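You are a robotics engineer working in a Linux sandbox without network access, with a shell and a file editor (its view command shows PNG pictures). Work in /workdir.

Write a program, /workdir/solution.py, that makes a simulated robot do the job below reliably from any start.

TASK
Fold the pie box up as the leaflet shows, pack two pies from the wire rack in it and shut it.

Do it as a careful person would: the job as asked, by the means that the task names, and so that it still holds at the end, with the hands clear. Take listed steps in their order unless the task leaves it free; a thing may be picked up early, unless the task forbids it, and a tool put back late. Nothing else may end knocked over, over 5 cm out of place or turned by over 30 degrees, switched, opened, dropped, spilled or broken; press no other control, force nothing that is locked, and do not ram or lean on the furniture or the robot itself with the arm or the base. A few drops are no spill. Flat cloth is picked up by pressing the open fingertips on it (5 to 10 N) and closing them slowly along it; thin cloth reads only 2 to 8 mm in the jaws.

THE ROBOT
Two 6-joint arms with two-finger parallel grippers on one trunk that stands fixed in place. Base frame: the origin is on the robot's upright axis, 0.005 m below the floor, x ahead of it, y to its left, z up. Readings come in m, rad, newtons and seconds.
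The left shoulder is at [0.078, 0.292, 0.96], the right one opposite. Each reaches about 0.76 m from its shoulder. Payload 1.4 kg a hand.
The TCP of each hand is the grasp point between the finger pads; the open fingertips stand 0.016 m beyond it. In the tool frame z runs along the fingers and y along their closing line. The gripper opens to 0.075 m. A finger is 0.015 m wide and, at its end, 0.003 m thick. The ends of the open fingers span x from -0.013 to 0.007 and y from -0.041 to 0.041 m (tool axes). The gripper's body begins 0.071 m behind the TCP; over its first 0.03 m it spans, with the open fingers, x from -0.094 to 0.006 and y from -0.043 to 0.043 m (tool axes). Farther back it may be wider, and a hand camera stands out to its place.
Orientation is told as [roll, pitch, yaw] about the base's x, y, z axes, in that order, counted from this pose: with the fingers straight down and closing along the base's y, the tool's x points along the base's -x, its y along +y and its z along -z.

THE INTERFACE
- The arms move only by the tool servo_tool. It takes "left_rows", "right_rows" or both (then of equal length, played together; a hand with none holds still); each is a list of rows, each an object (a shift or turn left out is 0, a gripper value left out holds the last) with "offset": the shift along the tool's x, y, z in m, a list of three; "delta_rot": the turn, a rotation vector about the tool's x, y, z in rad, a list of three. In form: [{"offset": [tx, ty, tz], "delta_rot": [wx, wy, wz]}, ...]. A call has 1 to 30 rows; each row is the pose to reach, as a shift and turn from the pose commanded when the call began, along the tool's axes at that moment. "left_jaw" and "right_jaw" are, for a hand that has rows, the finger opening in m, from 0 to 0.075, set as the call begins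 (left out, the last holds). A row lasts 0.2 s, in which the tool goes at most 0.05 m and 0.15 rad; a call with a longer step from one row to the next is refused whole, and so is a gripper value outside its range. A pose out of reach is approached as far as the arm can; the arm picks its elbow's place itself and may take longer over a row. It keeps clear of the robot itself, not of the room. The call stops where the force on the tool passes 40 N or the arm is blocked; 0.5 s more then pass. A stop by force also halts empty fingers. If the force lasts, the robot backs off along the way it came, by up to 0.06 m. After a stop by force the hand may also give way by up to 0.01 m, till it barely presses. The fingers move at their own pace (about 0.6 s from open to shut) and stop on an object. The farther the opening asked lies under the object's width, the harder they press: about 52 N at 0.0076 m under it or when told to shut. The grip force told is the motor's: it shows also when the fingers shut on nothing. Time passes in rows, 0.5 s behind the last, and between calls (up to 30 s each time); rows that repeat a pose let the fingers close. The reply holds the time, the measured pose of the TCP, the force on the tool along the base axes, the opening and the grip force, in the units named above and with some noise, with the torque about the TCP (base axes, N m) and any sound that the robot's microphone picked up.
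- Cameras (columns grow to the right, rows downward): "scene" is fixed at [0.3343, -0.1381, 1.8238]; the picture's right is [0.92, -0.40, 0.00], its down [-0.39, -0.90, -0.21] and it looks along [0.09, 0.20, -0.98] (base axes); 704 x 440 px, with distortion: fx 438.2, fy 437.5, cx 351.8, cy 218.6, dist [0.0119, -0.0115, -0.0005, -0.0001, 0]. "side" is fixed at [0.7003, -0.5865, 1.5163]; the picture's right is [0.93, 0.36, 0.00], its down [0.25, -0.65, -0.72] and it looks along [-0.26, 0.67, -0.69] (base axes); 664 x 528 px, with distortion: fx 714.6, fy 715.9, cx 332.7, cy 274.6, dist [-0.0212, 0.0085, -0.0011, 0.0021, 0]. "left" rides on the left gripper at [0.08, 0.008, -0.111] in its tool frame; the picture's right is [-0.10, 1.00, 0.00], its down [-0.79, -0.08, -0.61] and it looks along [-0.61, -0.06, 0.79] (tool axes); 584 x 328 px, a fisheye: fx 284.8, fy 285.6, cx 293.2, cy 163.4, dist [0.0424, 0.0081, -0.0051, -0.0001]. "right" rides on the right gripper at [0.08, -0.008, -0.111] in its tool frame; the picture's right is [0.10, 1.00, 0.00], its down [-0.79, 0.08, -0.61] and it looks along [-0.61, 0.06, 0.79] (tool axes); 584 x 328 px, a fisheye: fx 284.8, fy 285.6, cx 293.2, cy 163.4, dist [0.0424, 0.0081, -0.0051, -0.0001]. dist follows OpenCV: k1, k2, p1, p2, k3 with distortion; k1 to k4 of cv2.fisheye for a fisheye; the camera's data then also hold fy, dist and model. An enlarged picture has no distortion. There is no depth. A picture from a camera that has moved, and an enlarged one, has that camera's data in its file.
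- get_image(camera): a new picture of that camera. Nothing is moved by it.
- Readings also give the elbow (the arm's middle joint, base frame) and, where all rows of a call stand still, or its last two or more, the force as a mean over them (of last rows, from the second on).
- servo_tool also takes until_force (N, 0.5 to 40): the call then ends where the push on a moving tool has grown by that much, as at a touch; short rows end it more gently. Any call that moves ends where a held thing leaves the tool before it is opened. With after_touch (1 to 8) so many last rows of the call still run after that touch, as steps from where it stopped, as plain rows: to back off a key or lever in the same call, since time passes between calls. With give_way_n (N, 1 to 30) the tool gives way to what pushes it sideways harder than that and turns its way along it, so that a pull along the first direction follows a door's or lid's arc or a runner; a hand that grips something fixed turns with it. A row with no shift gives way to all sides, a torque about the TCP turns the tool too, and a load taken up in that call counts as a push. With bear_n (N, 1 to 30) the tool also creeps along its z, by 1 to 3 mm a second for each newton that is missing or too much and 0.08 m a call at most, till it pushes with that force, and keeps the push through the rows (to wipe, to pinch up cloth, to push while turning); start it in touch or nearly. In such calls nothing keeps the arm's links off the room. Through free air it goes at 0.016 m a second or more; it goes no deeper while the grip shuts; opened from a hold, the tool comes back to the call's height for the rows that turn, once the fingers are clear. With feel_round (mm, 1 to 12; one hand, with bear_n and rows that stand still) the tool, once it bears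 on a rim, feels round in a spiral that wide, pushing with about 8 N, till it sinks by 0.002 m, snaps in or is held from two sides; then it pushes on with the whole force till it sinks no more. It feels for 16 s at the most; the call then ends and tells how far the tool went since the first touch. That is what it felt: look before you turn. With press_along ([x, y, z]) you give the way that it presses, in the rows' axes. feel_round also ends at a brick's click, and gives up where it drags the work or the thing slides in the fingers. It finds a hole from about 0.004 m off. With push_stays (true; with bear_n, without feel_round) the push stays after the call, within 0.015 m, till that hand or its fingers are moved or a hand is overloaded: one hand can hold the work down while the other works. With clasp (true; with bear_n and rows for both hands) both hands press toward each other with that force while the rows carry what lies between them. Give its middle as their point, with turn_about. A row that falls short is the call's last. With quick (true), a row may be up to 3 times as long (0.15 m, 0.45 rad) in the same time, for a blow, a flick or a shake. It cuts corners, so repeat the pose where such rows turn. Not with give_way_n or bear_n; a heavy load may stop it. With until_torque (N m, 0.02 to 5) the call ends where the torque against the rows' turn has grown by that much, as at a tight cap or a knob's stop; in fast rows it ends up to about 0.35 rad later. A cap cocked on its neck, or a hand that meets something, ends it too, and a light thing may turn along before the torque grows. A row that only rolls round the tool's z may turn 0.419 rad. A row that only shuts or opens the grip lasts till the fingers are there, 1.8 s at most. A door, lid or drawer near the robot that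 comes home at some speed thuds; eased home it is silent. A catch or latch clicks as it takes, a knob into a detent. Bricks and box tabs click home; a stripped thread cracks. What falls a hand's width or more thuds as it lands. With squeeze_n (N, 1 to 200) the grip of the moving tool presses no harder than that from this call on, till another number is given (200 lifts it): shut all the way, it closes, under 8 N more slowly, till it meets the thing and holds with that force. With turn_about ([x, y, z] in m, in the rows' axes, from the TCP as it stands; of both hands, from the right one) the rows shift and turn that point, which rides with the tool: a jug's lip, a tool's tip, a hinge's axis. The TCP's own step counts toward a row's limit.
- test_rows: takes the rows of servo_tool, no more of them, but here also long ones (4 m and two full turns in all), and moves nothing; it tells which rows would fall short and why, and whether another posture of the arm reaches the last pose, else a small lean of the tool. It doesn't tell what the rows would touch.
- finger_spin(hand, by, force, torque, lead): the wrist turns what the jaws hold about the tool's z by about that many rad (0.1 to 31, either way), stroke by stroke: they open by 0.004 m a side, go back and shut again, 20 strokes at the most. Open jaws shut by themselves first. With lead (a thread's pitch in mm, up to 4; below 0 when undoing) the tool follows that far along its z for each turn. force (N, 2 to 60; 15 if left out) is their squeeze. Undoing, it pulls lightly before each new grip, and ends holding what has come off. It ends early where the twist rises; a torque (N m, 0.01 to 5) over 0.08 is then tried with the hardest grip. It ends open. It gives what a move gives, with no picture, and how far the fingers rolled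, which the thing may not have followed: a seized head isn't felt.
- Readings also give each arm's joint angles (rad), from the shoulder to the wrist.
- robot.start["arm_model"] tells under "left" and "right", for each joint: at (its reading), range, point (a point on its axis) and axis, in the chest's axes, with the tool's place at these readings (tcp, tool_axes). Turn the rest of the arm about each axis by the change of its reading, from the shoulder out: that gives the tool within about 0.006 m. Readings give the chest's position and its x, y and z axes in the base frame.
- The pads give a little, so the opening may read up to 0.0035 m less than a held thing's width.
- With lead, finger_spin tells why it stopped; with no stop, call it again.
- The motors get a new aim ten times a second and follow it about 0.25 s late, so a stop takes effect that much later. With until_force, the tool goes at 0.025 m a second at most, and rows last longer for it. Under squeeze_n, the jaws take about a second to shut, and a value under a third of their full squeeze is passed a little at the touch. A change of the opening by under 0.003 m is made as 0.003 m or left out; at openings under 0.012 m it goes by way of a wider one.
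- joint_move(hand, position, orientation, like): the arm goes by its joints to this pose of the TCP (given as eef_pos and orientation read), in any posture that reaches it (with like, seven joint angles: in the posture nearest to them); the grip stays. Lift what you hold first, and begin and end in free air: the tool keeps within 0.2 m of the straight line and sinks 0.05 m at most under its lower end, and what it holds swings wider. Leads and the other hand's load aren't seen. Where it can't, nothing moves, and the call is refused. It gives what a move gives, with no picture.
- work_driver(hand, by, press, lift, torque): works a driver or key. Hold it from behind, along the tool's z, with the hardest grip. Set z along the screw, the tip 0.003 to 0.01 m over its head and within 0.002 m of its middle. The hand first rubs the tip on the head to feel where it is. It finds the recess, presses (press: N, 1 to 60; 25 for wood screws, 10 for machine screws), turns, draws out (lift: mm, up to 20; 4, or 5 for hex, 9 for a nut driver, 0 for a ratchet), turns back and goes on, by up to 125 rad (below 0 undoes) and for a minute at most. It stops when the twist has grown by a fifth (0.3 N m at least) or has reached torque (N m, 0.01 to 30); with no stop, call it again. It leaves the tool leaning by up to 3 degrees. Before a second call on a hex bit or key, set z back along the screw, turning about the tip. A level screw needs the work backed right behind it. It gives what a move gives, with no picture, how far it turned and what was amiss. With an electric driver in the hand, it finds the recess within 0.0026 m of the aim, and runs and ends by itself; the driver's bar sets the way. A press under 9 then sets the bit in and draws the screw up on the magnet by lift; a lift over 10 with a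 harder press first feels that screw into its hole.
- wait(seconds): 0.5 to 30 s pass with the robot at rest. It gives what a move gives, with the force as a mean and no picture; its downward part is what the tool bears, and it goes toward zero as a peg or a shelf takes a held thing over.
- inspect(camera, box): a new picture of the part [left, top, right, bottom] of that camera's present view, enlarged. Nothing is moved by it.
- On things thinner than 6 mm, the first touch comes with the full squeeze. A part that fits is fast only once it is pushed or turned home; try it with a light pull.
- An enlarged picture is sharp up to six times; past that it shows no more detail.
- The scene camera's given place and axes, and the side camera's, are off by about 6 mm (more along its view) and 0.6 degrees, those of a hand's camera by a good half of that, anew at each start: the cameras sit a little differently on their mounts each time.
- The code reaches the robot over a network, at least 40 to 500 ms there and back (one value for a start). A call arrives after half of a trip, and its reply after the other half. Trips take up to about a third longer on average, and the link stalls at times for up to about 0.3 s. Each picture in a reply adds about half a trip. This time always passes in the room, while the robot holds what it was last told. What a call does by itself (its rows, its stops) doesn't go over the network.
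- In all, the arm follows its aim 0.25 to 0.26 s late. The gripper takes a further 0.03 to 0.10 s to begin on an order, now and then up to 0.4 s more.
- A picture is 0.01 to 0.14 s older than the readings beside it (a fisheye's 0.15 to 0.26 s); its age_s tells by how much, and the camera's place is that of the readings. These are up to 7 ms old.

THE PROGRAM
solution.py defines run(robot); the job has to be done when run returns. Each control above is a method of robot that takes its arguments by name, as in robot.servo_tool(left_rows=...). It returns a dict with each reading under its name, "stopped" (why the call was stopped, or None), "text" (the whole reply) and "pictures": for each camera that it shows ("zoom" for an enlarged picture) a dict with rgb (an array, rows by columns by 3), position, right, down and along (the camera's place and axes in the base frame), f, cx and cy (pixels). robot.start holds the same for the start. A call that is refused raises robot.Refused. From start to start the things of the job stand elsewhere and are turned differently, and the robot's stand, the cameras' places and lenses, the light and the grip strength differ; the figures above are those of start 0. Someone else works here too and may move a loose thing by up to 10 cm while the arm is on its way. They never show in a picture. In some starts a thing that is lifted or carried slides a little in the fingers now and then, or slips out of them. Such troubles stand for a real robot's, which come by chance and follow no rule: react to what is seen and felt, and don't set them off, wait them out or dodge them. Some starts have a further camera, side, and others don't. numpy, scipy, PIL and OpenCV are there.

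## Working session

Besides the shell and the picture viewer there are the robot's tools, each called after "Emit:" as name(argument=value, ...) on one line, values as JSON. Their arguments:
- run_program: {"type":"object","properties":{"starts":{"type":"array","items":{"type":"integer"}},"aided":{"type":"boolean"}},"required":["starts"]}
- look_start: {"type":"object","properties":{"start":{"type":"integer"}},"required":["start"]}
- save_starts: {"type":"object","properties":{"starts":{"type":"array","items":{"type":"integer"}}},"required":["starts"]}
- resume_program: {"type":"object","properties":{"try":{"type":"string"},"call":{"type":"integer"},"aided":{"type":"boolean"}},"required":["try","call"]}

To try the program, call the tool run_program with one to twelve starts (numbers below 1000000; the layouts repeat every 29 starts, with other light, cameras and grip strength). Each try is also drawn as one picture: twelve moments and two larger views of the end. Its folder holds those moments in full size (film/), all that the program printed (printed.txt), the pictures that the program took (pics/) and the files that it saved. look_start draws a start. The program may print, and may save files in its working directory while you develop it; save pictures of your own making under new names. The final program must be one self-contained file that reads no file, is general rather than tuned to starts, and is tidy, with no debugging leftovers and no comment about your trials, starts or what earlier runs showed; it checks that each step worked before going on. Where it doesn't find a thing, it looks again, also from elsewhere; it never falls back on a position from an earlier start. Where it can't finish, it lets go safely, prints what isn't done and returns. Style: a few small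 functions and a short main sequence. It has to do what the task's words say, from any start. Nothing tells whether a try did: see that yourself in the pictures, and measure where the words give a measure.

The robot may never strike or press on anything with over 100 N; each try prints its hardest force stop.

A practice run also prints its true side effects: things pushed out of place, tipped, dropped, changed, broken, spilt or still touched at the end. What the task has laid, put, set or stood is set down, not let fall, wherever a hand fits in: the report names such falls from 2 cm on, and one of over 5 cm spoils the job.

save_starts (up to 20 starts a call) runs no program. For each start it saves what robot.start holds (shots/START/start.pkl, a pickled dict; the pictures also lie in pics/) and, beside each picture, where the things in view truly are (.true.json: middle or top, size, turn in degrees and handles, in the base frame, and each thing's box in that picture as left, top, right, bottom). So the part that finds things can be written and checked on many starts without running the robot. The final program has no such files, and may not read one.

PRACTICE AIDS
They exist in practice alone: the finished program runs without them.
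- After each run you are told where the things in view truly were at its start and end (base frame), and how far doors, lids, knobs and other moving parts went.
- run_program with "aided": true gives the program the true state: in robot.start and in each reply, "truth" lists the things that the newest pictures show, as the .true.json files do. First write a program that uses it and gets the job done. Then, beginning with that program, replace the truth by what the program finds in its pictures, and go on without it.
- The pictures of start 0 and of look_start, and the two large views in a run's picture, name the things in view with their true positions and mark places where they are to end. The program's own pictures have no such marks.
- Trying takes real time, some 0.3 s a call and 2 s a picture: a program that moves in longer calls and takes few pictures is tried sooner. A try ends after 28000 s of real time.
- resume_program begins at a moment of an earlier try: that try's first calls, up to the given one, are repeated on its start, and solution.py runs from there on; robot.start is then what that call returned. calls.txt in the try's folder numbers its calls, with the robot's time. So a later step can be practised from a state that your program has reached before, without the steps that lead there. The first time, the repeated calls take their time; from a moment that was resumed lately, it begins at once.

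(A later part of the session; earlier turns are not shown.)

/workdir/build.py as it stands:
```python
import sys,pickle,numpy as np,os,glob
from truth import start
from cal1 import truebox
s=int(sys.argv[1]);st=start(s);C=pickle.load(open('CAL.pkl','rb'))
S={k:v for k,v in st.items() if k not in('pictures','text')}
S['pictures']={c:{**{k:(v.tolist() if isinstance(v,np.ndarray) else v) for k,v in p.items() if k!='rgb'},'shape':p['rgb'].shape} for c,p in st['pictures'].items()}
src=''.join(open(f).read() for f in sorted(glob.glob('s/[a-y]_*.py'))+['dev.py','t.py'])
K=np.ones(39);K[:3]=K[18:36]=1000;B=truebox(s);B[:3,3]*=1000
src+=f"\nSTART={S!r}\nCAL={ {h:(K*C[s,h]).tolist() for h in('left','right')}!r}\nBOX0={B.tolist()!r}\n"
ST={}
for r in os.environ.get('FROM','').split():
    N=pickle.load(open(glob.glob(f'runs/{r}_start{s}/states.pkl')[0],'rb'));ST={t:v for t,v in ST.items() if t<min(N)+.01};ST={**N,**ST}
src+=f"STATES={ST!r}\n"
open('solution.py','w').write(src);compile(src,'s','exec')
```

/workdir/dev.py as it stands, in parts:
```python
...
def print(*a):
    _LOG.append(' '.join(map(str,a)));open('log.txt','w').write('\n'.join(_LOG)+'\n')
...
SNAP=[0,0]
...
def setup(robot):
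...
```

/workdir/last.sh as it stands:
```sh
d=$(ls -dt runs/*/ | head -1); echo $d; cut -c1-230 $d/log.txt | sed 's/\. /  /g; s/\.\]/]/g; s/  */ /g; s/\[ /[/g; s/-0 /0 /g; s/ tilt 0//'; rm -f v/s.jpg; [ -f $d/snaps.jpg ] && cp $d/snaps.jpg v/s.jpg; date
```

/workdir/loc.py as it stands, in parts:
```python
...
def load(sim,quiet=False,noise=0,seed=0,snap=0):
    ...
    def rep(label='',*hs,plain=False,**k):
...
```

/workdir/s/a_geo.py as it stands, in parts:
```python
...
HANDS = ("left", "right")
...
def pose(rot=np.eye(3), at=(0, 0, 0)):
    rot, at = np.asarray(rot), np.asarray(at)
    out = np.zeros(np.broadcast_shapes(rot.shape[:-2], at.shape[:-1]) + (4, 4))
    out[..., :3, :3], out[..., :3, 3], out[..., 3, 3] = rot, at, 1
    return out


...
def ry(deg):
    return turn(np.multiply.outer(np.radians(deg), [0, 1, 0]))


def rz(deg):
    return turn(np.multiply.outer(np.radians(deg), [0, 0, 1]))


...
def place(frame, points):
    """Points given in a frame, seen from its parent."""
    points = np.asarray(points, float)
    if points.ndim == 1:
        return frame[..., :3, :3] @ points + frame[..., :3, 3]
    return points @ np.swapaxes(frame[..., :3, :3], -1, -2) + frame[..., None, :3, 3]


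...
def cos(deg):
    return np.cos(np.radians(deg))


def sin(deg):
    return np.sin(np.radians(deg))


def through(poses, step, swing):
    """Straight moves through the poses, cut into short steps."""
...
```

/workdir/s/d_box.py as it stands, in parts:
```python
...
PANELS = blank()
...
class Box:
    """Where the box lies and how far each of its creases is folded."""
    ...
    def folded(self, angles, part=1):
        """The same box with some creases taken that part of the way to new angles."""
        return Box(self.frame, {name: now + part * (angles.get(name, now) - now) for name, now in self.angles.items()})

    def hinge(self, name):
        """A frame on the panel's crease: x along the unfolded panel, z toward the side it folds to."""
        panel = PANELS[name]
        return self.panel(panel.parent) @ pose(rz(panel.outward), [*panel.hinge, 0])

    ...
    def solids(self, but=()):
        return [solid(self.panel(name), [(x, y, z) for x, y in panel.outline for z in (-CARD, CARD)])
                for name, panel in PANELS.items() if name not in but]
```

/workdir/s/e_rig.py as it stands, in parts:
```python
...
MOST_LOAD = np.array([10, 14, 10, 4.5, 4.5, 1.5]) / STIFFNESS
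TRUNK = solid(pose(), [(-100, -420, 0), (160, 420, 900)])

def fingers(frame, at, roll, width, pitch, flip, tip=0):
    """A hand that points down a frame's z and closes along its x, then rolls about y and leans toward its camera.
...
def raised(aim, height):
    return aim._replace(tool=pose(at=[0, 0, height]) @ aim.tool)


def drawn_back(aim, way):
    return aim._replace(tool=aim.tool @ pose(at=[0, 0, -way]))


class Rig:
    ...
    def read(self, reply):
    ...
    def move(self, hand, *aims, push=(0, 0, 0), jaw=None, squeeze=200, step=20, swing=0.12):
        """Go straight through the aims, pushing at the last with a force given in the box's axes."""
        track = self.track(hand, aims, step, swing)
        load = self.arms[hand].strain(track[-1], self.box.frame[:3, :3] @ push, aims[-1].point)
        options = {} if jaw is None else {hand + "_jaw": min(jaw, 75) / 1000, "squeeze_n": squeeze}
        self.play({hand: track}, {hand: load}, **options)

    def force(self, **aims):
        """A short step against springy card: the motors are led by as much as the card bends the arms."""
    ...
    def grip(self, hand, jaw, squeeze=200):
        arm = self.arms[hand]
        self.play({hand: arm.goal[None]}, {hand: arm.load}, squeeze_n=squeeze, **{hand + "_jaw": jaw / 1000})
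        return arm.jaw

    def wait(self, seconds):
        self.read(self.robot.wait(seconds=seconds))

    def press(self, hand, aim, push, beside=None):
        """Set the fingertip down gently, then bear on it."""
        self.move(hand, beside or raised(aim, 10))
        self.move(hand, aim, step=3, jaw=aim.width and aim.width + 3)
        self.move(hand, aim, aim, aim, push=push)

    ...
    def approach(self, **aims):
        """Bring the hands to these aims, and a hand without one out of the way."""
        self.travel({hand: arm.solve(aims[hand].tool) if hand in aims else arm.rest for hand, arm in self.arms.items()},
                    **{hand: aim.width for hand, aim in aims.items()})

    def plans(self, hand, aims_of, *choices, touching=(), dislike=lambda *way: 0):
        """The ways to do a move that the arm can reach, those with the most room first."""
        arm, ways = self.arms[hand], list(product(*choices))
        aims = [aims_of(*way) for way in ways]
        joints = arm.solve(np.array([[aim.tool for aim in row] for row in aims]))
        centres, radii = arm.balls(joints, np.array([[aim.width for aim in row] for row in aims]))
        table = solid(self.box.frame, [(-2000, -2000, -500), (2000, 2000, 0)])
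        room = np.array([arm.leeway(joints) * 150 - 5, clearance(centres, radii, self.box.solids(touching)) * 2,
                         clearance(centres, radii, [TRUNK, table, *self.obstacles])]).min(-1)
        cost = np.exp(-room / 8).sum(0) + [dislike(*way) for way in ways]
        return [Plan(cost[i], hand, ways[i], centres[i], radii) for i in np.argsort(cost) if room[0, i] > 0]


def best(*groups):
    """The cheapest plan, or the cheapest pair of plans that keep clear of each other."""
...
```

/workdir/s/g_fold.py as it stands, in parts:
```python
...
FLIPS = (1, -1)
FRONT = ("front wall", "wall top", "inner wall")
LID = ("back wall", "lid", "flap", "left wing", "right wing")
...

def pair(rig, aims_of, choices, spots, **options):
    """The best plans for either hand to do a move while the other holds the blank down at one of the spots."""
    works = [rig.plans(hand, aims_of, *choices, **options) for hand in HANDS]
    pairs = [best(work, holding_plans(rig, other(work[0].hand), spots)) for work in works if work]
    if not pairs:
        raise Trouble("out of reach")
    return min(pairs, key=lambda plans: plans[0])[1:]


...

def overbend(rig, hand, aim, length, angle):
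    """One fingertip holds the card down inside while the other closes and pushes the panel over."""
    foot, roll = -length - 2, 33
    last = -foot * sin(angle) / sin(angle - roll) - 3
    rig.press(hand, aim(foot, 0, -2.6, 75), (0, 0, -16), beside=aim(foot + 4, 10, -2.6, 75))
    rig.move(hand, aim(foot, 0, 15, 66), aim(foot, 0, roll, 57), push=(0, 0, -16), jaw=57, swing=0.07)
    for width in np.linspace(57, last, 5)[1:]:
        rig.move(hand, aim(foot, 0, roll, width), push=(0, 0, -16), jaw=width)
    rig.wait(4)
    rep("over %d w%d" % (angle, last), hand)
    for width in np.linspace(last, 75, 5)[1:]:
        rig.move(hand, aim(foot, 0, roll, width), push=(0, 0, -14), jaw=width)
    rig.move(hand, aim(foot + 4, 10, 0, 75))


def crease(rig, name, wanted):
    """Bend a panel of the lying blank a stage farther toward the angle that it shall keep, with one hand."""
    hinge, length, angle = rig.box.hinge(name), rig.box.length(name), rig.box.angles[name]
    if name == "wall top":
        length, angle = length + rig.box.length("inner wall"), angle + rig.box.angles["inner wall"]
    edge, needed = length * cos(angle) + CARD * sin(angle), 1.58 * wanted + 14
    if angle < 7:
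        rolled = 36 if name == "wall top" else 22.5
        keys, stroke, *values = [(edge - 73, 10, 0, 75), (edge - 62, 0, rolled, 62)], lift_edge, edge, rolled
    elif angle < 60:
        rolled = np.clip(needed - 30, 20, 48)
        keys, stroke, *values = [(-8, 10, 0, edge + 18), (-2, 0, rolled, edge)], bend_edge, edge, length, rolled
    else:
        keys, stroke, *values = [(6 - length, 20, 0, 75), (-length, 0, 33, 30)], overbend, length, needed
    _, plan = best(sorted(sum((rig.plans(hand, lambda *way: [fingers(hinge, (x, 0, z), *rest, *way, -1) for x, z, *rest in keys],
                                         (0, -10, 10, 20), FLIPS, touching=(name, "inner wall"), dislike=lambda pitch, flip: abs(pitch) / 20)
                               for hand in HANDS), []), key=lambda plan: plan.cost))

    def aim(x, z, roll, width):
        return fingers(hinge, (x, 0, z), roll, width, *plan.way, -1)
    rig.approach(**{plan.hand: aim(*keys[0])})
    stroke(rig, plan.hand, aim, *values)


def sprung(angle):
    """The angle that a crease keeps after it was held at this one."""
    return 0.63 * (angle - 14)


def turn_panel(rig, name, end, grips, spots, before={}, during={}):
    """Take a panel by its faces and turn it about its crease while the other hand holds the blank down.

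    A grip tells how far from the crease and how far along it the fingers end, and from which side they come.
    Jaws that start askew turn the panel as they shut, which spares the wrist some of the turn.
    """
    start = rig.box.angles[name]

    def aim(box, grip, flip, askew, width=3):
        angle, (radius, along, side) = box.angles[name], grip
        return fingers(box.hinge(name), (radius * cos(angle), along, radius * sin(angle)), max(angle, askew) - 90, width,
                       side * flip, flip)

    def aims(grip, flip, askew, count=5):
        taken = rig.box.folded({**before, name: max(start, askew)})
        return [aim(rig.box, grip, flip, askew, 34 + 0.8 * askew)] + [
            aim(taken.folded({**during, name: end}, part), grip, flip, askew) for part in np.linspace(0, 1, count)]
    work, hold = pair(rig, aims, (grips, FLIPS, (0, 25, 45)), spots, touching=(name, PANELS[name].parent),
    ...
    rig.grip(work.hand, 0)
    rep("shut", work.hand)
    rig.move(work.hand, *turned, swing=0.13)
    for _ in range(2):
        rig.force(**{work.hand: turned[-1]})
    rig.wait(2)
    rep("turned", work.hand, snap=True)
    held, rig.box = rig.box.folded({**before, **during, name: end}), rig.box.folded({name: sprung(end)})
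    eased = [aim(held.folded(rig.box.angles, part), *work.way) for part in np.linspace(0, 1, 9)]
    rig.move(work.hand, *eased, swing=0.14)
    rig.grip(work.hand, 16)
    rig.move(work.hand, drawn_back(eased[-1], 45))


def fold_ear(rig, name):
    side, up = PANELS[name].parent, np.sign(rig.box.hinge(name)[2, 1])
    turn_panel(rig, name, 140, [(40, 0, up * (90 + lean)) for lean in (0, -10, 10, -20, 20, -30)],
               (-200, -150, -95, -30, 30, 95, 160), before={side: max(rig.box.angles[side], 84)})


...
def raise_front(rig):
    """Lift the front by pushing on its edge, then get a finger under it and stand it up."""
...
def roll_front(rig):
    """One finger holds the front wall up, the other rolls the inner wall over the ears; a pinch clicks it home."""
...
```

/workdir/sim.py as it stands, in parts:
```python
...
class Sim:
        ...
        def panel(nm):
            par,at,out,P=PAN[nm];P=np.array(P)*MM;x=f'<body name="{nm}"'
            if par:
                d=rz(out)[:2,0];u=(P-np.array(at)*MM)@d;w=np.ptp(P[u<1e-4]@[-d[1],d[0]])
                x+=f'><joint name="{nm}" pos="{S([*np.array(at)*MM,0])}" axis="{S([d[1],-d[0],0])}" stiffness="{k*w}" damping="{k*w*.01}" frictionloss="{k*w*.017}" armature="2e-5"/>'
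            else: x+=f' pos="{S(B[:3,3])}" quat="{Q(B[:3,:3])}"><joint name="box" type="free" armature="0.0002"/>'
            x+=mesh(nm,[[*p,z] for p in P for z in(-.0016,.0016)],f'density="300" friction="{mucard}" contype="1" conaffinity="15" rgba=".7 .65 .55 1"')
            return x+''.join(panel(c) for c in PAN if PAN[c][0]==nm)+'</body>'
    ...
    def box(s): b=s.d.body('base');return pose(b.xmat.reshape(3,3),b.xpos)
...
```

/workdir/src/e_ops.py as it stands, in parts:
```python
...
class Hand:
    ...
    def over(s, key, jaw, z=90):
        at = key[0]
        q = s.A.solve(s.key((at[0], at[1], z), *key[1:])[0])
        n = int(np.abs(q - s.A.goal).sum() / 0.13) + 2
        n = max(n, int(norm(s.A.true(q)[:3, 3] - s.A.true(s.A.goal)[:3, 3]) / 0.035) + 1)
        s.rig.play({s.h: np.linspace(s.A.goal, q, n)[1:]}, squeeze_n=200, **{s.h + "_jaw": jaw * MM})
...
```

View /workdir/runs/041_start1/film.png

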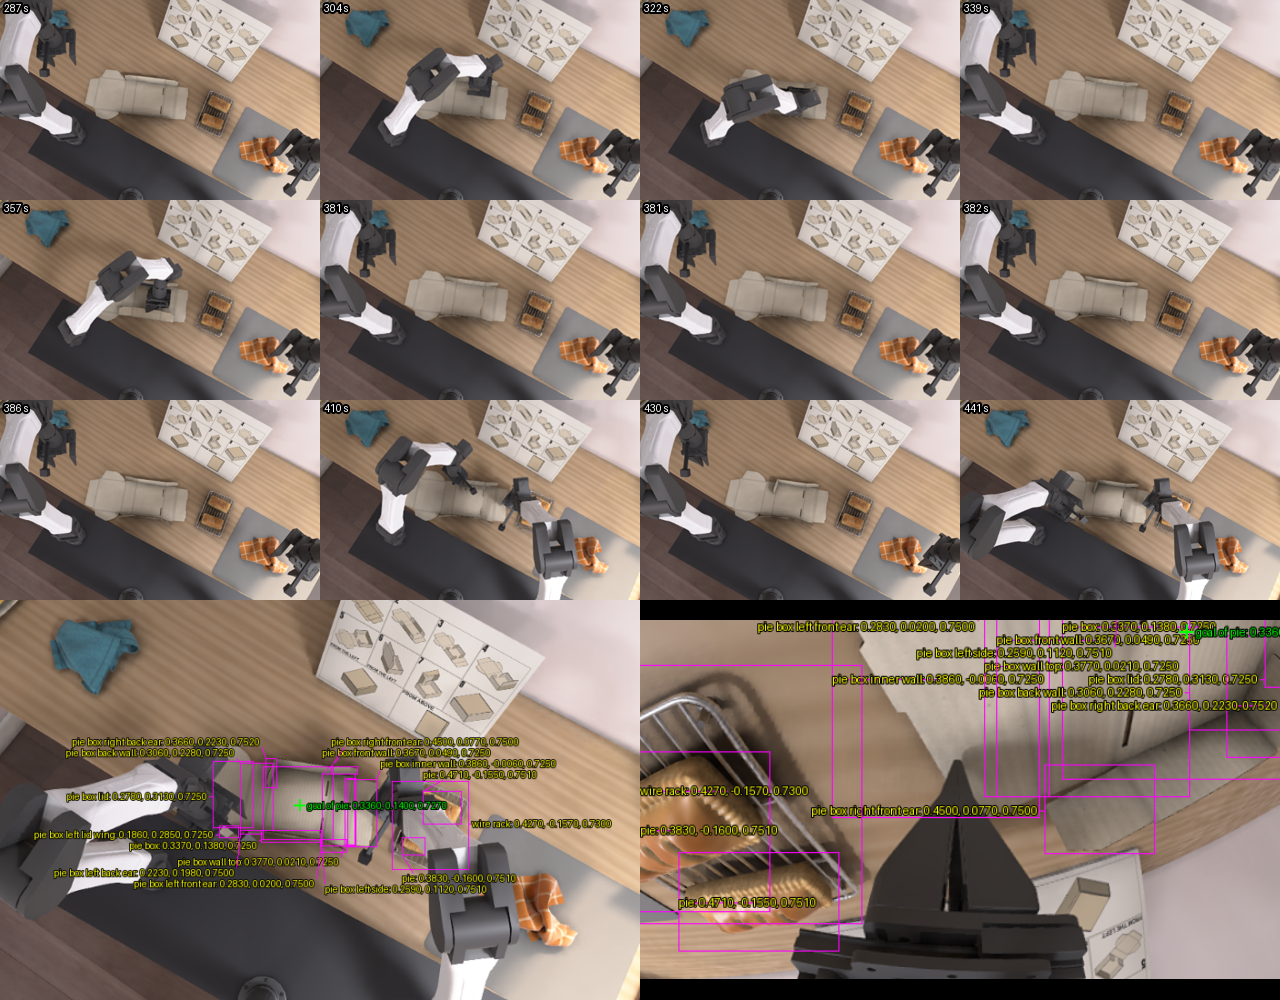

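```bash
cd /workdir && python3 - <<'E'
import re
p='s/e_rig.py';t=open(p).read()
t=t.replace("[(-100, -420, 0), (160, 420, 900)]","[(-100, -420, 0), (175, 420, 915)]");open(p,'w').write(t)
p='s/g_fold.py';t=open(p).read()
a=t.index("def overbend");b=t.index("def crease")
t=t[:a]+'''def overbend(rig, hand, aim, length):
    """One fingertip holds the card down inside while the other closes and pushes the panel far over."""
    foot, roll = -length - 10, 33
    rig.press(hand, aim(foot, 0, -2.6, 75), (0, 0, -16), beside=aim(foot + 4, 10, -2.6, 75))
    rig.move(hand, aim(foot, 0, 15, 70), aim(foot, 0, roll, 64), push=(0, 0, -18), jaw=64, swing=0.07)
    for width in (56, 48, 41, 35, 30, 26):
        rig.move(hand, aim(foot, 0, roll, width), push=(0, 0, -22), jaw=width)
    rig.wait(4)
    rep("over", hand)
    for width in (38, 50, 62, 75):
        rig.move(hand, aim(foot, 0, roll, width), push=(0, 0, -14), jaw=width)
    rig.move(hand, aim(foot + 4, 10, 0, 75))


'''+t[b:]
t=t.replace("[(6 - length, 20, 0, 75), (-length, 0, 33, 30)], overbend, length, needed","[(-length, 20, 0, 75), (-length - 10, 0, 33, 30)], overbend, length")
a=t.index("def turn_panel")
t=t[:a]+'''def pinch(box, name, grip, flip, askew=0, width=3):
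    """Jaws on the two faces of a panel.

    A grip tells how far from the crease and how far along it the fingers end, and from which side they come.
    """
    angle, (radius, along, side) = box.angles[name], grip
    return fingers(box.hinge(name), (radius * cos(angle), along, radius * sin(angle)), max(angle, askew) - 90, width,
                   side * flip, flip)


def shift_box(rig, frame):
    """Take the box by a standing side and slide it to another place."""
    boxes = [Box(one, rig.box.angles) for one in through([rig.box.frame, frame], 40, 0.2)]

    def aims(name, side, flip):
        return [pinch(box, name, (24, 0, side), flip) for box in boxes]
    _, plan = best(either(rig, aims, SIDES, (0, 15, -15, 30, -30), FLIPS, touching=SIDES))
    steps = aims(*plan.way)
    rig.approach(**{plan.hand: drawn_back(steps[0], 45)._replace(width=34)})
    rig.move(plan.hand, steps[0])
    rig.grip(plan.hand, 0)
    rig.move(plan.hand, *[raised(aim, 3) for aim in steps], steps[-1], step=12, swing=0.06)
    rig.grip(plan.hand, 25)
    rig.move(plan.hand, drawn_back(steps[-1], 45))
    rig.box = boxes[-1]


'''+t[a:]
t=t.replace('''    A grip tells how far from the crease and how far along it the fingers end, and from which side they come.
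    Jaws that''','''    Jaws that''')
a=t.index("    def aim(box, grip, flip, askew, width=3):");b=t.index("    def aims(grip, flip, askew, count=5):")
t=t[:a]+t[b:]
t=t.replace("[aim(rig.box, grip, flip, askew, 34","[pinch(rig.box, name, grip, flip, askew, 34").replace("aim(taken.folded({**during, name: end}, part), grip","pinch(taken.folded({**during, name: end}, part), name, grip").replace("[aim(held.folded(rig.box.angles, part), *work.way)","[pinch(held.folded(rig.box.angles, part), name, *work.way)")
t=t.replace('FRONT = (','SIDES = ("left side", "right side")\nFRONT = (')
t=t.replace('''def pair(rig''','''def either(rig, aims_of, *choices, **options):
    return sorted((plan for hand in HANDS for plan in rig.plans(hand, aims_of, *choices, **options)), key=lambda plan: plan.cost)


def pair(rig''')
a=t.index("    _, plan = best(sorted(sum(");b=t.index("\n    def aim(x, z, roll, width):")
t=t[:a]+'''    _, plan = best(either(rig, lambda *way: [fingers(hinge, (x, 0, z), *rest, *way, -1) for x, z, *rest in keys],
                          (0, -10, 10, 20), FLIPS, touching=(name, "inner wall"), dislike=lambda pitch, flip: abs(pitch) / 20))
'''+t[b:]
open(p,'w').write(t)
E
cat > x.py <<'E'
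from loc import *
sim=Sim(1,rest=dict(LS=87,RS=87));G,rig=load(sim,quiet=True)
class Done(Exception):pass
def stop(rig,plan,*a,**k): raise Done
G['hold_down']=stop
import re
def cost(f,*a):
    sim.log.clear()
    try: f(rig,*a)
    except Done: return min(float(l.split()[1]) for l in sim.log)
    except G['Trouble']: return 99
z=rig.box.frame[2,3]
for hd in(-60,-75,-90,-105):
  for x,y in[(340,40),(370,40),(340,110),(370,110),(400,110),(370,180),(400,180)]:
    rig.box=G['Box'](pose(rz(hd),[x,y,z]),{'left side':87,'right side':87});c=[]
    for n in('right back ear','left back ear','right front ear','left front ear'):
        c.append(cost(G['fold_ear'],n));rig.box.angles[n]=78
    c.append(cost(G['raise_front']));c.append(cost(G['roll_front']))
    print(hd,x,y,c)
E
time python3 x.py
```

```text
-60 340 40 [0.21, 4.82, 0.45, 0.25, 0.38, 1.03]
-60 370 40 [0.19, 1.05, 0.72, 0.16, 0.39, 1.09]
-60 340 110 [0.18, 4.81, 2.4, 0.37, 0.39, 1.08]
-60 370 110 [0.18, 0.84, 15.05, 0.16, 0.39, 1.27]
-60 400 110 [0.18, 0.51, 73.89, 0.13, 0.44, 1.26]
-60 370 180 [0.19, 0.72, 3.11, 0.32, 0.44, 1.06]
-60 400 180 [0.19, 0.39, 2.0, 0.26, 0.46, 1.22]
-75 340 40 [0.19, 1.17, 0.16, 0.35, 0.4, 1.12]
-75 370 40 [0.19, 0.68, 0.23, 0.2, 0.35, 1.11]
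-75 340 110 [0.19, 0.91, 1.07, 0.4, 0.47, 1.44]
-75 370 110 [0.19, 0.51, 16.01, 0.3, 0.34, 0.89]
-75 400 110 [0.18, 0.36, 106.53, 0.3, 0.35, 0.95]
-75 370 180 [0.18, 0.34, 10.1, 0.4, 0.48, 2.42]
-75 400 180 [0.19, 0.2, 9.06, 0.4, 0.48, 2.25]
-90 340 40 [0.25, 0.9, 0.13, 0.5, 0.34, 0.93]
-90 370 40 [0.19, 0.37, 0.13, 0.34, 0.35, 0.85]
-90 340 110 [0.18, 0.38, 0.18, 0.76, 0.45, 1.46]
-90 370 110 [0.18, 0.2, 38.06, 0.59, 0.45, 1.33]
-90 400 110 [0.18, 0.17, 155.64, 0.41, 0.45, 1.64]
-90 370 180 [0.18, 0.19, 16.32, 1.52, 0.39, 1.5]
-90 400 180 [0.18, 0.17, 14.14, 0.65, 0.38, 1.43]
-105 340 40 [0.24, 0.36, 0.12, 1.56, 1.9, 2.03]
-105 370 40 [0.21, 0.29, 0.12, 0.62, 0.51, 1.19]
-105 340 110 [0.21, 0.35, 0.17, 4.59, 1.84, 2.77]
-105 370 110 [0.18, 0.17, 0.14, 1.26, 0.46, 2.28]
-105 400 110 [0.18, 0.17, 150.42, 0.58, 0.36, 1.73]
-105 370 180 [0.18, 0.18, 6.92, 7.42, 0.43, 1.74]
-105 400 180 [0.18, 0.17, 7.36, 2.07, 0.34, 1.46]
real	1m57.026s
user	1m53.104s
sys	0m0.138s
```

```bash
cd /workdir
cat > t.py <<'E'
look=true_look
def main(robot):
    rig=setup(robot)
    shift_box(rig,pose(rz(-88),[342,120,rig.box.frame[2,3]]));look(rig)
    for name in('left back ear','right front ear','left front ear'):
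        fold_ear(rig,name);look(rig)
    raise_front(rig);look(rig)
E
FROM="032 040 041" python3 build.py 1
```

```text
(no output)
```

Emit:
resume_program(try="041_start1", call=192, aided=true)

```text
start 1: the program ran to its end; ended at 647 s after 100 calls; force stops 0; side effects: none; picture: runs/042_start1/film.png
truly, at the start (base frame, m): pie box middle [0.352, 0.151, 0.725], turned 23.0 degrees; pie middle [0.383, -0.16, 0.751], turned -173.0 degrees; pie box inside top [0.351, 0.152, 0.726], turned 23.0 degrees; pie middle [0.471, -0.155, 0.751], turned -180.0 degrees; wire rack middle [0.427, -0.157, 0.73], turned 93.0 degrees; pie box inner wall middle [0.41, 0.01, 0.725], turned to -0.0 degrees (shut 90.0, open 0.0); pie box wall top middle [0.399, 0.036, 0.725], turned to -0.0 degrees (shut 90.0, open 0.0); pie box left front ear middle [0.289, 0.022, 0.725], turned to -0.0 degrees (shut 90.0, open 0.0); pie box back wall middle [0.315, 0.238, 0.725], turned to -0.0 degrees (shut 90.0, open 0.0); pie box left back ear middle [0.217, 0.197, 0.725], turned to 0.0 degrees (shut 90.0, open 0.0); pie box left side middle [0.253, 0.109, 0.725], turned to 0.0 degrees (shut 90.0, open 0.0); pie box front wall middle [0.388, 0.063, 0.725], turned to -0.0 degrees (shut 90.0, open 0.0); pie box lid middle [0.281, 0.321, 0.725], turned to 0.0 degrees (shut 90.0, open 0.0); pie box left lid wing middle [0.191, 0.287, 0.725], turned to 0.0 degrees (shut 90.0, open 0.0); pie box right back ear middle [0.415, 0.279, 0.725], turned to 0.0 degrees (shut 90.0, open 0.0); pie box right side middle [0.451, 0.192, 0.725], turned to -0.0 degrees (shut 90.0, open 0.0)
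truly, at the end (base frame, m): pie box middle [0.338, 0.117, 0.725], turned 2.0 degrees; pie middle [0.383, -0.16, 0.751], turned -173.0 degrees; pie box inside top [0.338, 0.119, 0.727], turned 2.0 degrees; pie middle [0.471, -0.155, 0.751], turned -180.0 degrees; napkin middle [0.351, -0.435, 0.745], its own corners [[0.298, -0.457, 0.726], [0.361, -0.526, 0.729], [0.409, -0.491, 0.727], [0.353, -0.308, 0.726]], 28% lying open; pie box lid flap middle [0.331, 0.386, 0.725], turned to 0.0 degrees (shut 90.0, open 0.0); pie box left lid wing middle [0.237, 0.302, 0.725], turned to 0.1 degrees (shut 90.0, open 0.0); pie box lid middle [0.333, 0.301, 0.725], turned to -0.0 degrees (shut 90.0, open 0.0); pie box right lid wing middle [0.429, 0.307, 0.725], turned to 0.2 degrees (shut 90.0, open 0.0); pie box left back ear middle [0.282, 0.186, 0.752], turned to 80.1 degrees (shut 90.0, open 0.0); pie box back wall middle [0.336, 0.212, 0.725], turned to -0.0 degrees (shut 90.0, open 0.0); wire rack middle [0.427, -0.157, 0.73], turned 93.0 degrees; pie box right back ear middle [0.392, 0.189, 0.752], turned to 80.0 degrees (shut 90.0, open 0.0); pie box left side middle [0.256, 0.115, 0.751], turned to 87.3 degrees (shut 90.0, open 0.0); pie box right side middle [0.422, 0.12, 0.751], turned to 86.0 degrees (shut 90.0, open 0.0); pie box inner wall middle [0.343, -0.035, 0.727], turned to -0.9 degrees (shut 90.0, open 0.0)
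truly, parts that move: pie box inner wall turns from 90 (shut) to 0 (open) degrees: -0 at the start, -0.9 to 9.2 on the way, -0.9 at the end; pie box wall top turns from 90 (shut) to 0 (open) degrees: -0 at the start, -1.3 to 10.2 on the way, -1.3 at the end; pie box left front ear turns from 90 (shut) to 0 (open) degrees: -0 at the start, -13 to 139.7 on the way, 79.4 at the end; pie box back wall turns from 90 (shut) to 0 (open) degrees: -0 at the start, -5.3 to 0.2 on the way, -0 at the end; pie box left back ear turns from 90 (shut) to 0 (open) degrees: 0 at the start, -12.9 to 139.9 on the way, 80.1 at the end; pie box left side turns from 90 (shut) to 0 (open) degrees: 0 at the start, 0 to 88 on the way, 87.3 at the end; pie box front wall turns from 90 (shut) to 0 (open) degrees: -0 at the start, -1.2 to 13.7 on the way, 1.9 at the end; pie box lid turns from 90 (shut) to 0 (open) degrees: 0 at the start, 0 to 4.3 on the way, -0 at the end
```

```bash
cd /workdir && sh last.sh; tail -1 runs/042_start1/calls.txt
```

```text
runs/042_start1/
resume 429.9 428.8
plan 0.03 [('r', 0.03, ('left side', 30, 1))]
look t454 [0 0 1] 0/0 |LS88 RS87 LB-13 RB80 LF-13 RF-9
plan 0.40 [('l', 0.14, ((40, 0, np.float64(80.0)), 1, 0)), ('r', 0.08, (160, 0, -45, 18, 15))]
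ready t471 [0 0 1] 0/0 | |e[-2 0 0] w34 F[-3 -1 5]
shut t474 [0 -1 2] 1/0 |LB0 |e[0 -1 0] w2 F[0 -1 -1]
turned t485 [0 -1 1] 1/0 |LB140 |e[-1 -1 0] w2 F[2 0 -4]
look t499 [0 0 1] 0/0 |LB80
plan 40.41 [('l', 0.27, ((40, 0, np.float64(100.0)), -1, 25)), ('r', 0.08, (160, 0, -90, 18, 15))]
plan 0.20 [('r', 0.09, ((40, 0, np.float64(90.0)), -1, 0)), ('l', 0.05, (-200, 0, 0, 0, 0))]
ready t516 [0 0 1] 0/0 | |e[2 2 4] w34 F[-2 1 2]
shut t518 [0 0 1] 0/0 |RF0 |e[3 0 -1] w2 F[0 1 0]
turned t532 [0 0 3] 0/1 |BW-4 LID4 RF139 |e[-5 -4 1] w2 F[-8 -1 -1]
look t546 [0 0 0] 0/0 |BW0 LID0 RF79
plan 11.91 [('l', 5.72, ((40, 0, np.float64(-100.0)), -1, 0)), ('r', 0.08, (160, 0, 0, 18, 15))]
plan 0.91 [('r', 0.69, ((40, 0, np.float64(-80.0)), -1, 25)), ('l', 0.05, (-200, 0, 0, 0, 0))]
ready t564 [0 0 0] 0/0 | |e[2 1 0] w54 F[-2 4 0]
shut t568 [0 -1 1] 0/0 |LF25 |e[1 0 -1] w2 F[3 -2 1]
turned t580 [0 -1 2] 0/1 |BW-5 LID4 LF140 |e[-6 3 -2] w2 F[-5 -1 0]
look t594 [0 0 0] 0/0 |BW-1 LID1 LF80
plan 0.41 [('r', 0.1, (0, -1)), ('l', 0.1, (0, 0, 45, -18, 0))]
lift t619 [0 0 0] 0/0 | |e[-21 7 4] w75 F[2 -3 -3]
up t626 [0 0 0] 0/0 | |e[-3 0 -1] w0 F[-1 -2 -2]
up t628 [0 0 0] 0/0 | |e[-1 3 -1] w0 F[1 0 -4]
up t630 [0 0 0] 0/0 | |e[0 0 2] w0 F[1 1 -4]
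up t632 [0 0 0] 0/0 | |e[1 0 -1] w0 F[0 0 -3]
up t633 [1 0 0] 0/0 | |e[1 1 1] w0 F[3 -4 1]
up t635 [1 0 0] 0/0 | |e[1 0 0] w0 F[4 -4 1]
look t646 [0 0 0] 0/0 |
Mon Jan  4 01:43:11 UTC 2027
292 647.0 s get_image
```

```bash
cd /workdir
python3 - <<'E'
p='s/e_rig.py';t=open(p).read()
t=t.replace("touching=(), dislike=lambda *way: 0):","touching=(), also=(), dislike=lambda *way: 0):").replace("[TRUNK, table, *self.obstacles]","[TRUNK, table, *self.obstacles, *also]");open(p,'w').write(t)
p='s/g_fold.py';t=open(p).read()
a=t.index("def turn_panel")
t=t[:a]+'''def tip_box(rig, name, end):
    """Take the box by a side and tip it over a wall's crease, so that the table folds that wall."""
    hinge = rig.box.hinge(name)
    boxes = [Box(hinge @ pose(ry(angle)) @ inv(hinge) @ rig.box.frame, {**rig.box.angles, name: angle})
             for angle in np.linspace(0, end, 7)]

    def aims(side, along, lean, flip):
        return [pinch(box, side, (18, along, lean), flip) for box in boxes]
    _, plan = best(either(rig, aims, SIDES, (0, -20, 20), (0, 15, -15, 30, -30), FLIPS, touching=SIDES,
                          also=boxes[-1].solids(set(PANELS) - set(FRONT + LID))))
    steps = aims(*plan.way)
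    rig.approach(**{plan.hand: drawn_back(steps[0], 50)._replace(width=34)})
    rig.move(plan.hand, steps[0])
    rig.grip(plan.hand, 0)
    for aim in steps[1:] + steps[-1:]:
        rig.force(**{plan.hand: aim})
        rep("tip", plan.hand, snap=True)
    rig.wait(2)
    rig.move(plan.hand, *steps[::-1], swing=0.08)
    rep("down", plan.hand, snap=True)
    rig.grip(plan.hand, 25)
    rig.move(plan.hand, drawn_back(steps[0], 50))
    rig.box.angles[name] = sprung(end)


'''+t[a:]
open(p,'w').write(t)
E
cat > t.py <<'E'
look=true_look
def main(robot):
    rig=setup(robot);SNAP[:]=[2,0,dict(half=250,p=(0,0,80))]
    tip_box(rig,'front wall',55);look(rig)
E
FROM="032 040 041 042" python3 build.py 1
```

```text
(no output)
```

Emit:
resume_program(try="042_start1", call=292, aided=true)

```text
start 1: the program ran to its end; ended at 688 s after 23 calls; force stops 0; side effects: none; picture: runs/043_start1/film.png
truly, at the start (base frame, m): pie box middle [0.352, 0.151, 0.725], turned 23.0 degrees; pie middle [0.383, -0.16, 0.751], turned -173.0 degrees; pie box inside top [0.351, 0.152, 0.726], turned 23.0 degrees; pie middle [0.471, -0.155, 0.751], turned -180.0 degrees; wire rack middle [0.427, -0.157, 0.73], turned 93.0 degrees; pie box inner wall middle [0.41, 0.01, 0.725], turned to -0.0 degrees (shut 90.0, open 0.0); pie box wall top middle [0.399, 0.036, 0.725], turned to -0.0 degrees (shut 90.0, open 0.0); pie box left front ear middle [0.289, 0.022, 0.725], turned to -0.0 degrees (shut 90.0, open 0.0); pie box back wall middle [0.315, 0.238, 0.725], turned to -0.0 degrees (shut 90.0, open 0.0); pie box left back ear middle [0.217, 0.197, 0.725], turned to 0.0 degrees (shut 90.0, open 0.0); pie box left side middle [0.253, 0.109, 0.725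], turned to 0.0 degrees (shut 90.0, open 0.0); pie box front wall middle [0.388, 0.063, 0.725], turned to -0.0 degrees (shut 90.0, open 0.0); pie box lid middle [0.281, 0.321, 0.725], turned to 0.0 degrees (shut 90.0, open 0.0); pie box left lid wing middle [0.191, 0.287, 0.725], turned to 0.0 degrees (shut 90.0, open 0.0); pie box right back ear middle [0.415, 0.279, 0.725], turned to 0.0 degrees (shut 90.0, open 0.0); pie box right side middle [0.451, 0.192, 0.725], turned to -0.0 degrees (shut 90.0, open 0.0)
truly, at the end (base frame, m): pie box middle [0.34, 0.116, 0.725], turned 2.0 degrees; pie middle [0.383, -0.16, 0.751], turned -173.0 degrees; pie box inside top [0.34, 0.118, 0.727], turned 2.0 degrees; pie middle [0.471, -0.155, 0.751], turned -180.0 degrees; napkin middle [0.351, -0.435, 0.745], its own corners [[0.298, -0.457, 0.726], [0.361, -0.526, 0.729], [0.409, -0.491, 0.727], [0.353, -0.308, 0.726]], 28% lying open; pie box lid flap middle [0.331, 0.385, 0.725], turned to 0.0 degrees (shut 90.0, open 0.0); pie box left lid wing middle [0.238, 0.3, 0.725], turned to 0.1 degrees (shut 90.0, open 0.0); pie box lid middle [0.334, 0.3, 0.725], turned to 0.0 degrees (shut 90.0, open 0.0); pie box right lid wing middle [0.43, 0.307, 0.725], turned to 0.2 degrees (shut 90.0, open 0.0); pie box left back ear middle [0.284, 0.185, 0.752], turned to 80.0 degrees (shut 90.0, open 0.0); pie box back wall middle [0.337, 0.211, 0.725], turned to -0.0 degrees (shut 90.0, open 0.0); wire rack middle [0.427, -0.157, 0.73], turned 93.0 degrees; pie box right back ear middle [0.395, 0.189, 0.754], turned to 80.0 degrees (shut 90.0, open 0.0); pie box left side middle [0.258, 0.113, 0.751], turned to 87.7 degrees (shut 90.0, open 0.0); pie box inner wall middle [0.346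, -0.027, 0.763], turned to 0.9 degrees (shut 90.0, open 0.0); pie box right side middle [0.425, 0.119, 0.751], turned to 83.2 degrees (shut 90.0, open 0.0)
truly, parts that move: pie box inner wall turns from 90 (shut) to 0 (open) degrees: -0 at the start, -0.9 to 9.2 on the way, 0.9 at the end; pie box wall top turns from 90 (shut) to 0 (open) degrees: -0 at the start, -1.3 to 10.2 on the way, 1.3 at the end; pie box left front ear turns from 90 (shut) to 0 (open) degrees: -0 at the start, -13 to 139.7 on the way, 81.9 at the end; pie box back wall turns from 90 (shut) to 0 (open) degrees: -0 at the start, -5.3 to 0.2 on the way, -0 at the end; pie box left back ear turns from 90 (shut) to 0 (open) degrees: 0 at the start, -12.9 to 139.9 on the way, 80 at the end; pie box left side turns from 90 (shut) to 0 (open) degrees: 0 at the start, 0 to 88 on the way, 87.7 at the end; pie box front wall turns from 90 (shut) to 0 (open) degrees: -0 at the start, -1.2 to 52.2 on the way, 26.7 at the end; pie box lid turns from 90 (shut) to 0 (open) degrees: 0 at the start, -0.1 to 4.3 on the way, 0 at the end
```

```bash
cd /workdir && echo 'tail -1 $d/calls.txt' >> last.sh; sh last.sh
```

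```text
runs/043_start1/
resume 647.0 645.9
plan 7.22 [('r', 7.22, ('left side', 0, 15, 1))]
tip t659 [1 1 11] 1/8 |LS88 RS86 LB80 RB80 LF79 RF79 FW8 |e[1 -1 1] w2 F[-6 3 -2]
tip t660 [3 1 22] -0/18 |FW16 |e[0 0 2] w2 F[-7 2 -2]
tip t663 [8 2 33] -0/27 |FW26 |e[0 1 1] w2 F[-2 -1 2]
tip t664 [13 2 43] 1/36 |LF82 FW34 |e[-1 -1 1] w2 F[-3 2 0]
tip t666 [21 1 51] 1/46 |RS84 LF84 FW45 |e[-1 -1 1] w2 F[0 1 6]
tip t668 [28 0 60] 1/55 |RF82 FW52 WT2 |e[-3 -2 3] w2 F[-2 1 6]
tip t670 [28 -1 60] 2/55 | |e[-2 -3 2] w2 F[-1 0 -1]
down t676 [1 2 0] -0/0 |LF82 FW27 |e[2 1 2] w2 F[7 -3 2]
look t687 [0 0 0] 0/0 |
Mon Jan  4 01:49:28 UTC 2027
315 688.0 s get_image
```

View /workdir/v/s.jpg

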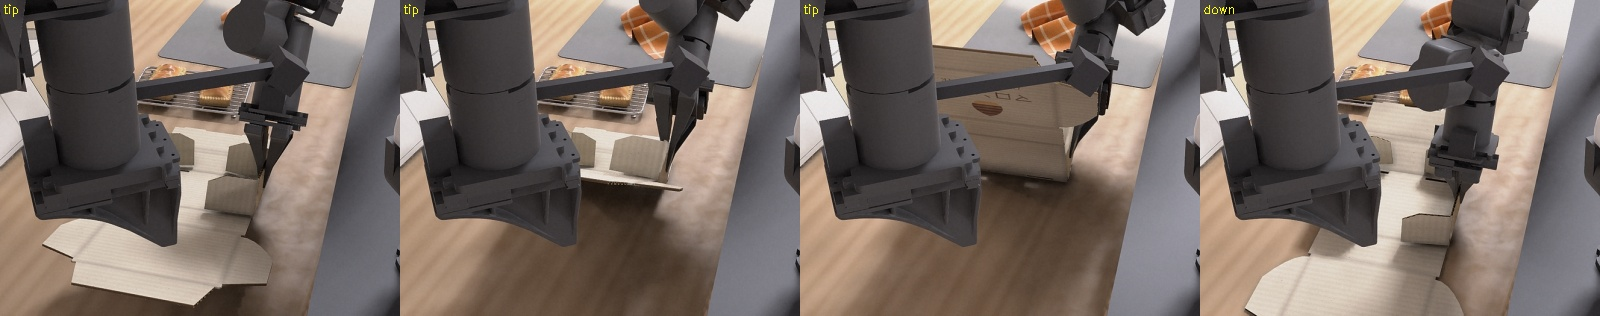

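```bash
cd /workdir
cat > t.py <<'E'
look=true_look
def main(robot):
    global CURL
    rig=setup(robot);SNAP[:]=[3,0,dict(half=150,p=(50,0,40),cam='scene')]
    CURL=[(120,22,-35,0),(90,22,-40,0),(76,52,-45,15),(57,73,-45,30),(34,86,-45,44),(12,90,-45,48),(-3,90,-45,48),(-14,87,-45,48),(-26,78,-42,48),(-34,64,-33,48),(-37,51,-22,46),(-37,41,-12,45),(-35,32,-5,40),(-32,25,0,35),(-27,21,0,29),(-21,18,0,23),(-14,18,0,16),(-9,18,0,10)]
    roll_front(rig);rep('open','right');look(rig)
E
FROM="032 040 041 042 043" python3 build.py 1
```

```text
(no output)
```

Emit:
resume_program(try="043_start1", call=315, aided=true)

```text
start 1: the program ran to its end; ended at 751 s after 39 calls; force stops 0; side effects: none; picture: runs/044_start1/film.png
truly, at the start (base frame, m): pie box middle [0.352, 0.151, 0.725], turned 23.0 degrees; pie middle [0.383, -0.16, 0.751], turned -173.0 degrees; pie box inside top [0.351, 0.152, 0.726], turned 23.0 degrees; pie middle [0.471, -0.155, 0.751], turned -180.0 degrees; wire rack middle [0.427, -0.157, 0.73], turned 93.0 degrees; pie box inner wall middle [0.41, 0.01, 0.725], turned to -0.0 degrees (shut 90.0, open 0.0); pie box wall top middle [0.399, 0.036, 0.725], turned to -0.0 degrees (shut 90.0, open 0.0); pie box left front ear middle [0.289, 0.022, 0.725], turned to -0.0 degrees (shut 90.0, open 0.0); pie box back wall middle [0.315, 0.238, 0.725], turned to -0.0 degrees (shut 90.0, open 0.0); pie box left back ear middle [0.217, 0.197, 0.725], turned to 0.0 degrees (shut 90.0, open 0.0); pie box left side middle [0.253, 0.109, 0.725], turned to 0.0 degrees (shut 90.0, open 0.0); pie box front wall middle [0.388, 0.063, 0.725], turned to -0.0 degrees (shut 90.0, open 0.0); pie box lid middle [0.281, 0.321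, 0.725], turned to 0.0 degrees (shut 90.0, open 0.0); pie box left lid wing middle [0.191, 0.287, 0.725], turned to 0.0 degrees (shut 90.0, open 0.0); pie box right back ear middle [0.415, 0.279, 0.725], turned to 0.0 degrees (shut 90.0, open 0.0); pie box right side middle [0.451, 0.192, 0.725], turned to -0.0 degrees (shut 90.0, open 0.0)
truly, at the end (base frame, m): pie box middle [0.34, 0.114, 0.725], turned 2.0 degrees; pie middle [0.383, -0.16, 0.751], turned -173.0 degrees; pie box inside top [0.34, 0.116, 0.727], turned 2.0 degrees; pie middle [0.471, -0.155, 0.751], turned -180.0 degrees; napkin middle [0.351, -0.435, 0.745], its own corners [[0.298, -0.457, 0.726], [0.361, -0.526, 0.729], [0.409, -0.491, 0.727], [0.353, -0.308, 0.726]], 28% lying open; pie box lid flap middle [0.33, 0.383, 0.725], turned to 0.0 degrees (shut 90.0, open 0.0); pie box left lid wing middle [0.237, 0.298, 0.725], turned to 0.1 degrees (shut 90.0, open 0.0); pie box lid middle [0.333, 0.298, 0.725], turned to 0.0 degrees (shut 90.0, open 0.0); pie box right lid wing middle [0.429, 0.305, 0.725], turned to 0.2 degrees (shut 90.0, open 0.0); pie box left back ear middle [0.283, 0.183, 0.752], turned to 80.0 degrees (shut 90.0, open 0.0); pie box back wall middle [0.337, 0.209, 0.725], turned to -0.0 degrees (shut 90.0, open 0.0); wire rack middle [0.427, -0.157, 0.73], turned 93.0 degrees; pie box right back ear middle [0.392, 0.187, 0.752], turned to 80.0 degrees (shut 90.0, open 0.0); pie box left side middle [0.258, 0.111, 0.751], turned to 87.7 degrees (shut 90.0, open 0.0); pie box right side middle [0.423, 0.117, 0.751], turned to 87.7 degrees (shut 90.0, open 0.0); teal t-shirt middle [0.45, 0.777, 0.747], its own corners (two of the hem, then the upper outer ends) [[0.36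, 0.763, 0.725], [0.426, 0.7, 0.739], [0.499, 0.686, 0.734], [0.421, 0.88, 0.725]], the middle of its top edge [0.554, 0.737, 0.738], 24% lying open
truly, parts that move: pie box inner wall turns from 90 (shut) to 0 (open) degrees: -0 at the start, -0.9 to 121.7 on the way, 70.9 at the end; pie box wall top turns from 90 (shut) to 0 (open) degrees: -0 at the start, -1.3 to 57.8 on the way, 30 at the end; pie box left front ear turns from 90 (shut) to 0 (open) degrees: -0 at the start, -0 to 103 on the way, 85.6 at the end; pie box back wall turns from 90 (shut) to 0 (open) degrees: -0 at the start, -1.1 to 0.2 on the way, -0 at the end; pie box left back ear turns from 90 (shut) to 0 (open) degrees: 0 at the start, 0 to 80.1 on the way, 80 at the end; pie box left side turns from 90 (shut) to 0 (open) degrees: 0 at the start, 0 to 87.8 on the way, 87.7 at the end; pie box front wall turns from 90 (shut) to 0 (open) degrees: -0 at the start, -0 to 91.5 on the way, 52 at the end; pie box lid turns from 90 (shut) to 0 (open) degrees: 0 at the start, -0.1 to 0 on the way, 0 at the end
```

```bash
cd /workdir && sh last.sh
```

```text
runs/044_start1/
resume 688.0 686.8
plan 2.22 [('r', 0.06, (-10, -1)), ('l', 0.08, (-35, 0, -45, 0, 30))]
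curl t703 [0 0 0] -0/0 |LS88 RS83 LB80 RB80 LF82 RF81 FW27 |e[1 0 0] w0 F[2 1 2]
curl t704 [0 0 0] -0/0 | |e[1 1 0] w0 F[2 -4 1]
curl t706 [0 0 0] -0/0 |FW35 |e[1 1 -3] w15 F[0 3 -4]
curl t708 [0 0 0] -0/0 |LS86 FW47 WT4 IW3 |e[2 0 -3] w30 F[1 1 -4]
curl t710 [0 0 0] -0/0 |LF85 RF84 FW62 |e[3 0 -2] w44 F[2 1 -4]
curl t712 [0 0 0] -0/0 |LF88 RF87 FW78 |e[2 0 2] w48 F[4 -5 1]
curl t714 [0 0 0] -0/0 |RF89 FW88 |e[0 0 2] w48 F[4 -4 2]
curl t715 [0 0 0] -0/0 |LF91 FW91 WT10 IW8 |e[2 1 2] w48 F[6 -6 3]
curl t716 [0 0 0] -0/0 |LF102 RF98 WT25 IW13 |e[1 1 5] w48 F[7 -5 4]
curl t718 [0 0 0] -0/0 |LS84 WT52 |e[-3 1 6] w48 F[9 -9 5]
curl t721 [0 0 0] -0/0 |WT49 IW42 |e[-1 1 5] w48 F[6 -2 8]
curl t725 [0 0 0] -0/0 |LF92 RF92 WT44 IW86 |e[-3 2 -11] w48 F[-5 6 1]
curl t727 [0 0 0] -0/0 |LF89 RF89 FW88 IW91 |e[1 2 -1] w40 F[1 -1 1]
curl t728 [1 0 0] -0/0 |RS85 IW96 |e[0 1 3] w35 F[9 -10 3]
curl t730 [1 0 0] -0/0 |LS86 IW102 |e[-2 1 3] w29 F[-7 5 4]
NOTE ['stopped in row 1 (right hand): the held thing left the tool; the commanded pose is now the measured one']
curl t735 [1 0 0] -0/0 |WT48 IW111 |e[-1 0 4] w22 F[-2 0 3]
curl t736 [1 0 0] -0/0 |RS88 FW90 IW119 |e[-2 1 1] w17 F[-5 2 2]
curl t738 [1 0 0] -0/0 |WT53 IW122 |e[-2 1 1] w11 F[-4 3 4]
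pinch t740 [2 0 0] -0/0 |LS88 WT58 |e[-1 1 -2] w8 F[-5 3 2]
open t742 [2 0 0] -0/0 |FW84 WT38 IW92 |e[-2 2 -1] w70 F[-6 6 -3]
look t750 [0 0 0] 0/0 |LF86 RF86 FW52 WT30 IW71
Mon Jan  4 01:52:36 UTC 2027
354 751.1 s get_image
```

```bash
cd /workdir
cat > t.py <<'E'
look=true_look
def main(robot):
    global CURL
    rig=setup(robot);SNAP[:]=[0,0,dict(half=150,p=(50,0,40),cam='scene')]
    CURL=[(120,22,-35,0),(90,22,-40,0),(76,52,-45,15),(57,73,-45,30),(34,86,-45,30),(12,90,-45,30),(-3,90,-43,30),(-12,84,-40,30),(-17,74,-36,30),(-17,63,-32,25),(-17,55,-28,22),(-17,50,-24,22),(-17,48,-22,22),(-24,41,-16,28),(-28,33,-8,31),(-26,24,0,28),(-21,18,0,23),(-14,18,0,16),(-9,18,0,10)]
    roll_front(rig);rep('open','right');look(rig)
E
FROM="032 040 041 042 043" python3 build.py 1
```

```text
(no output)
```

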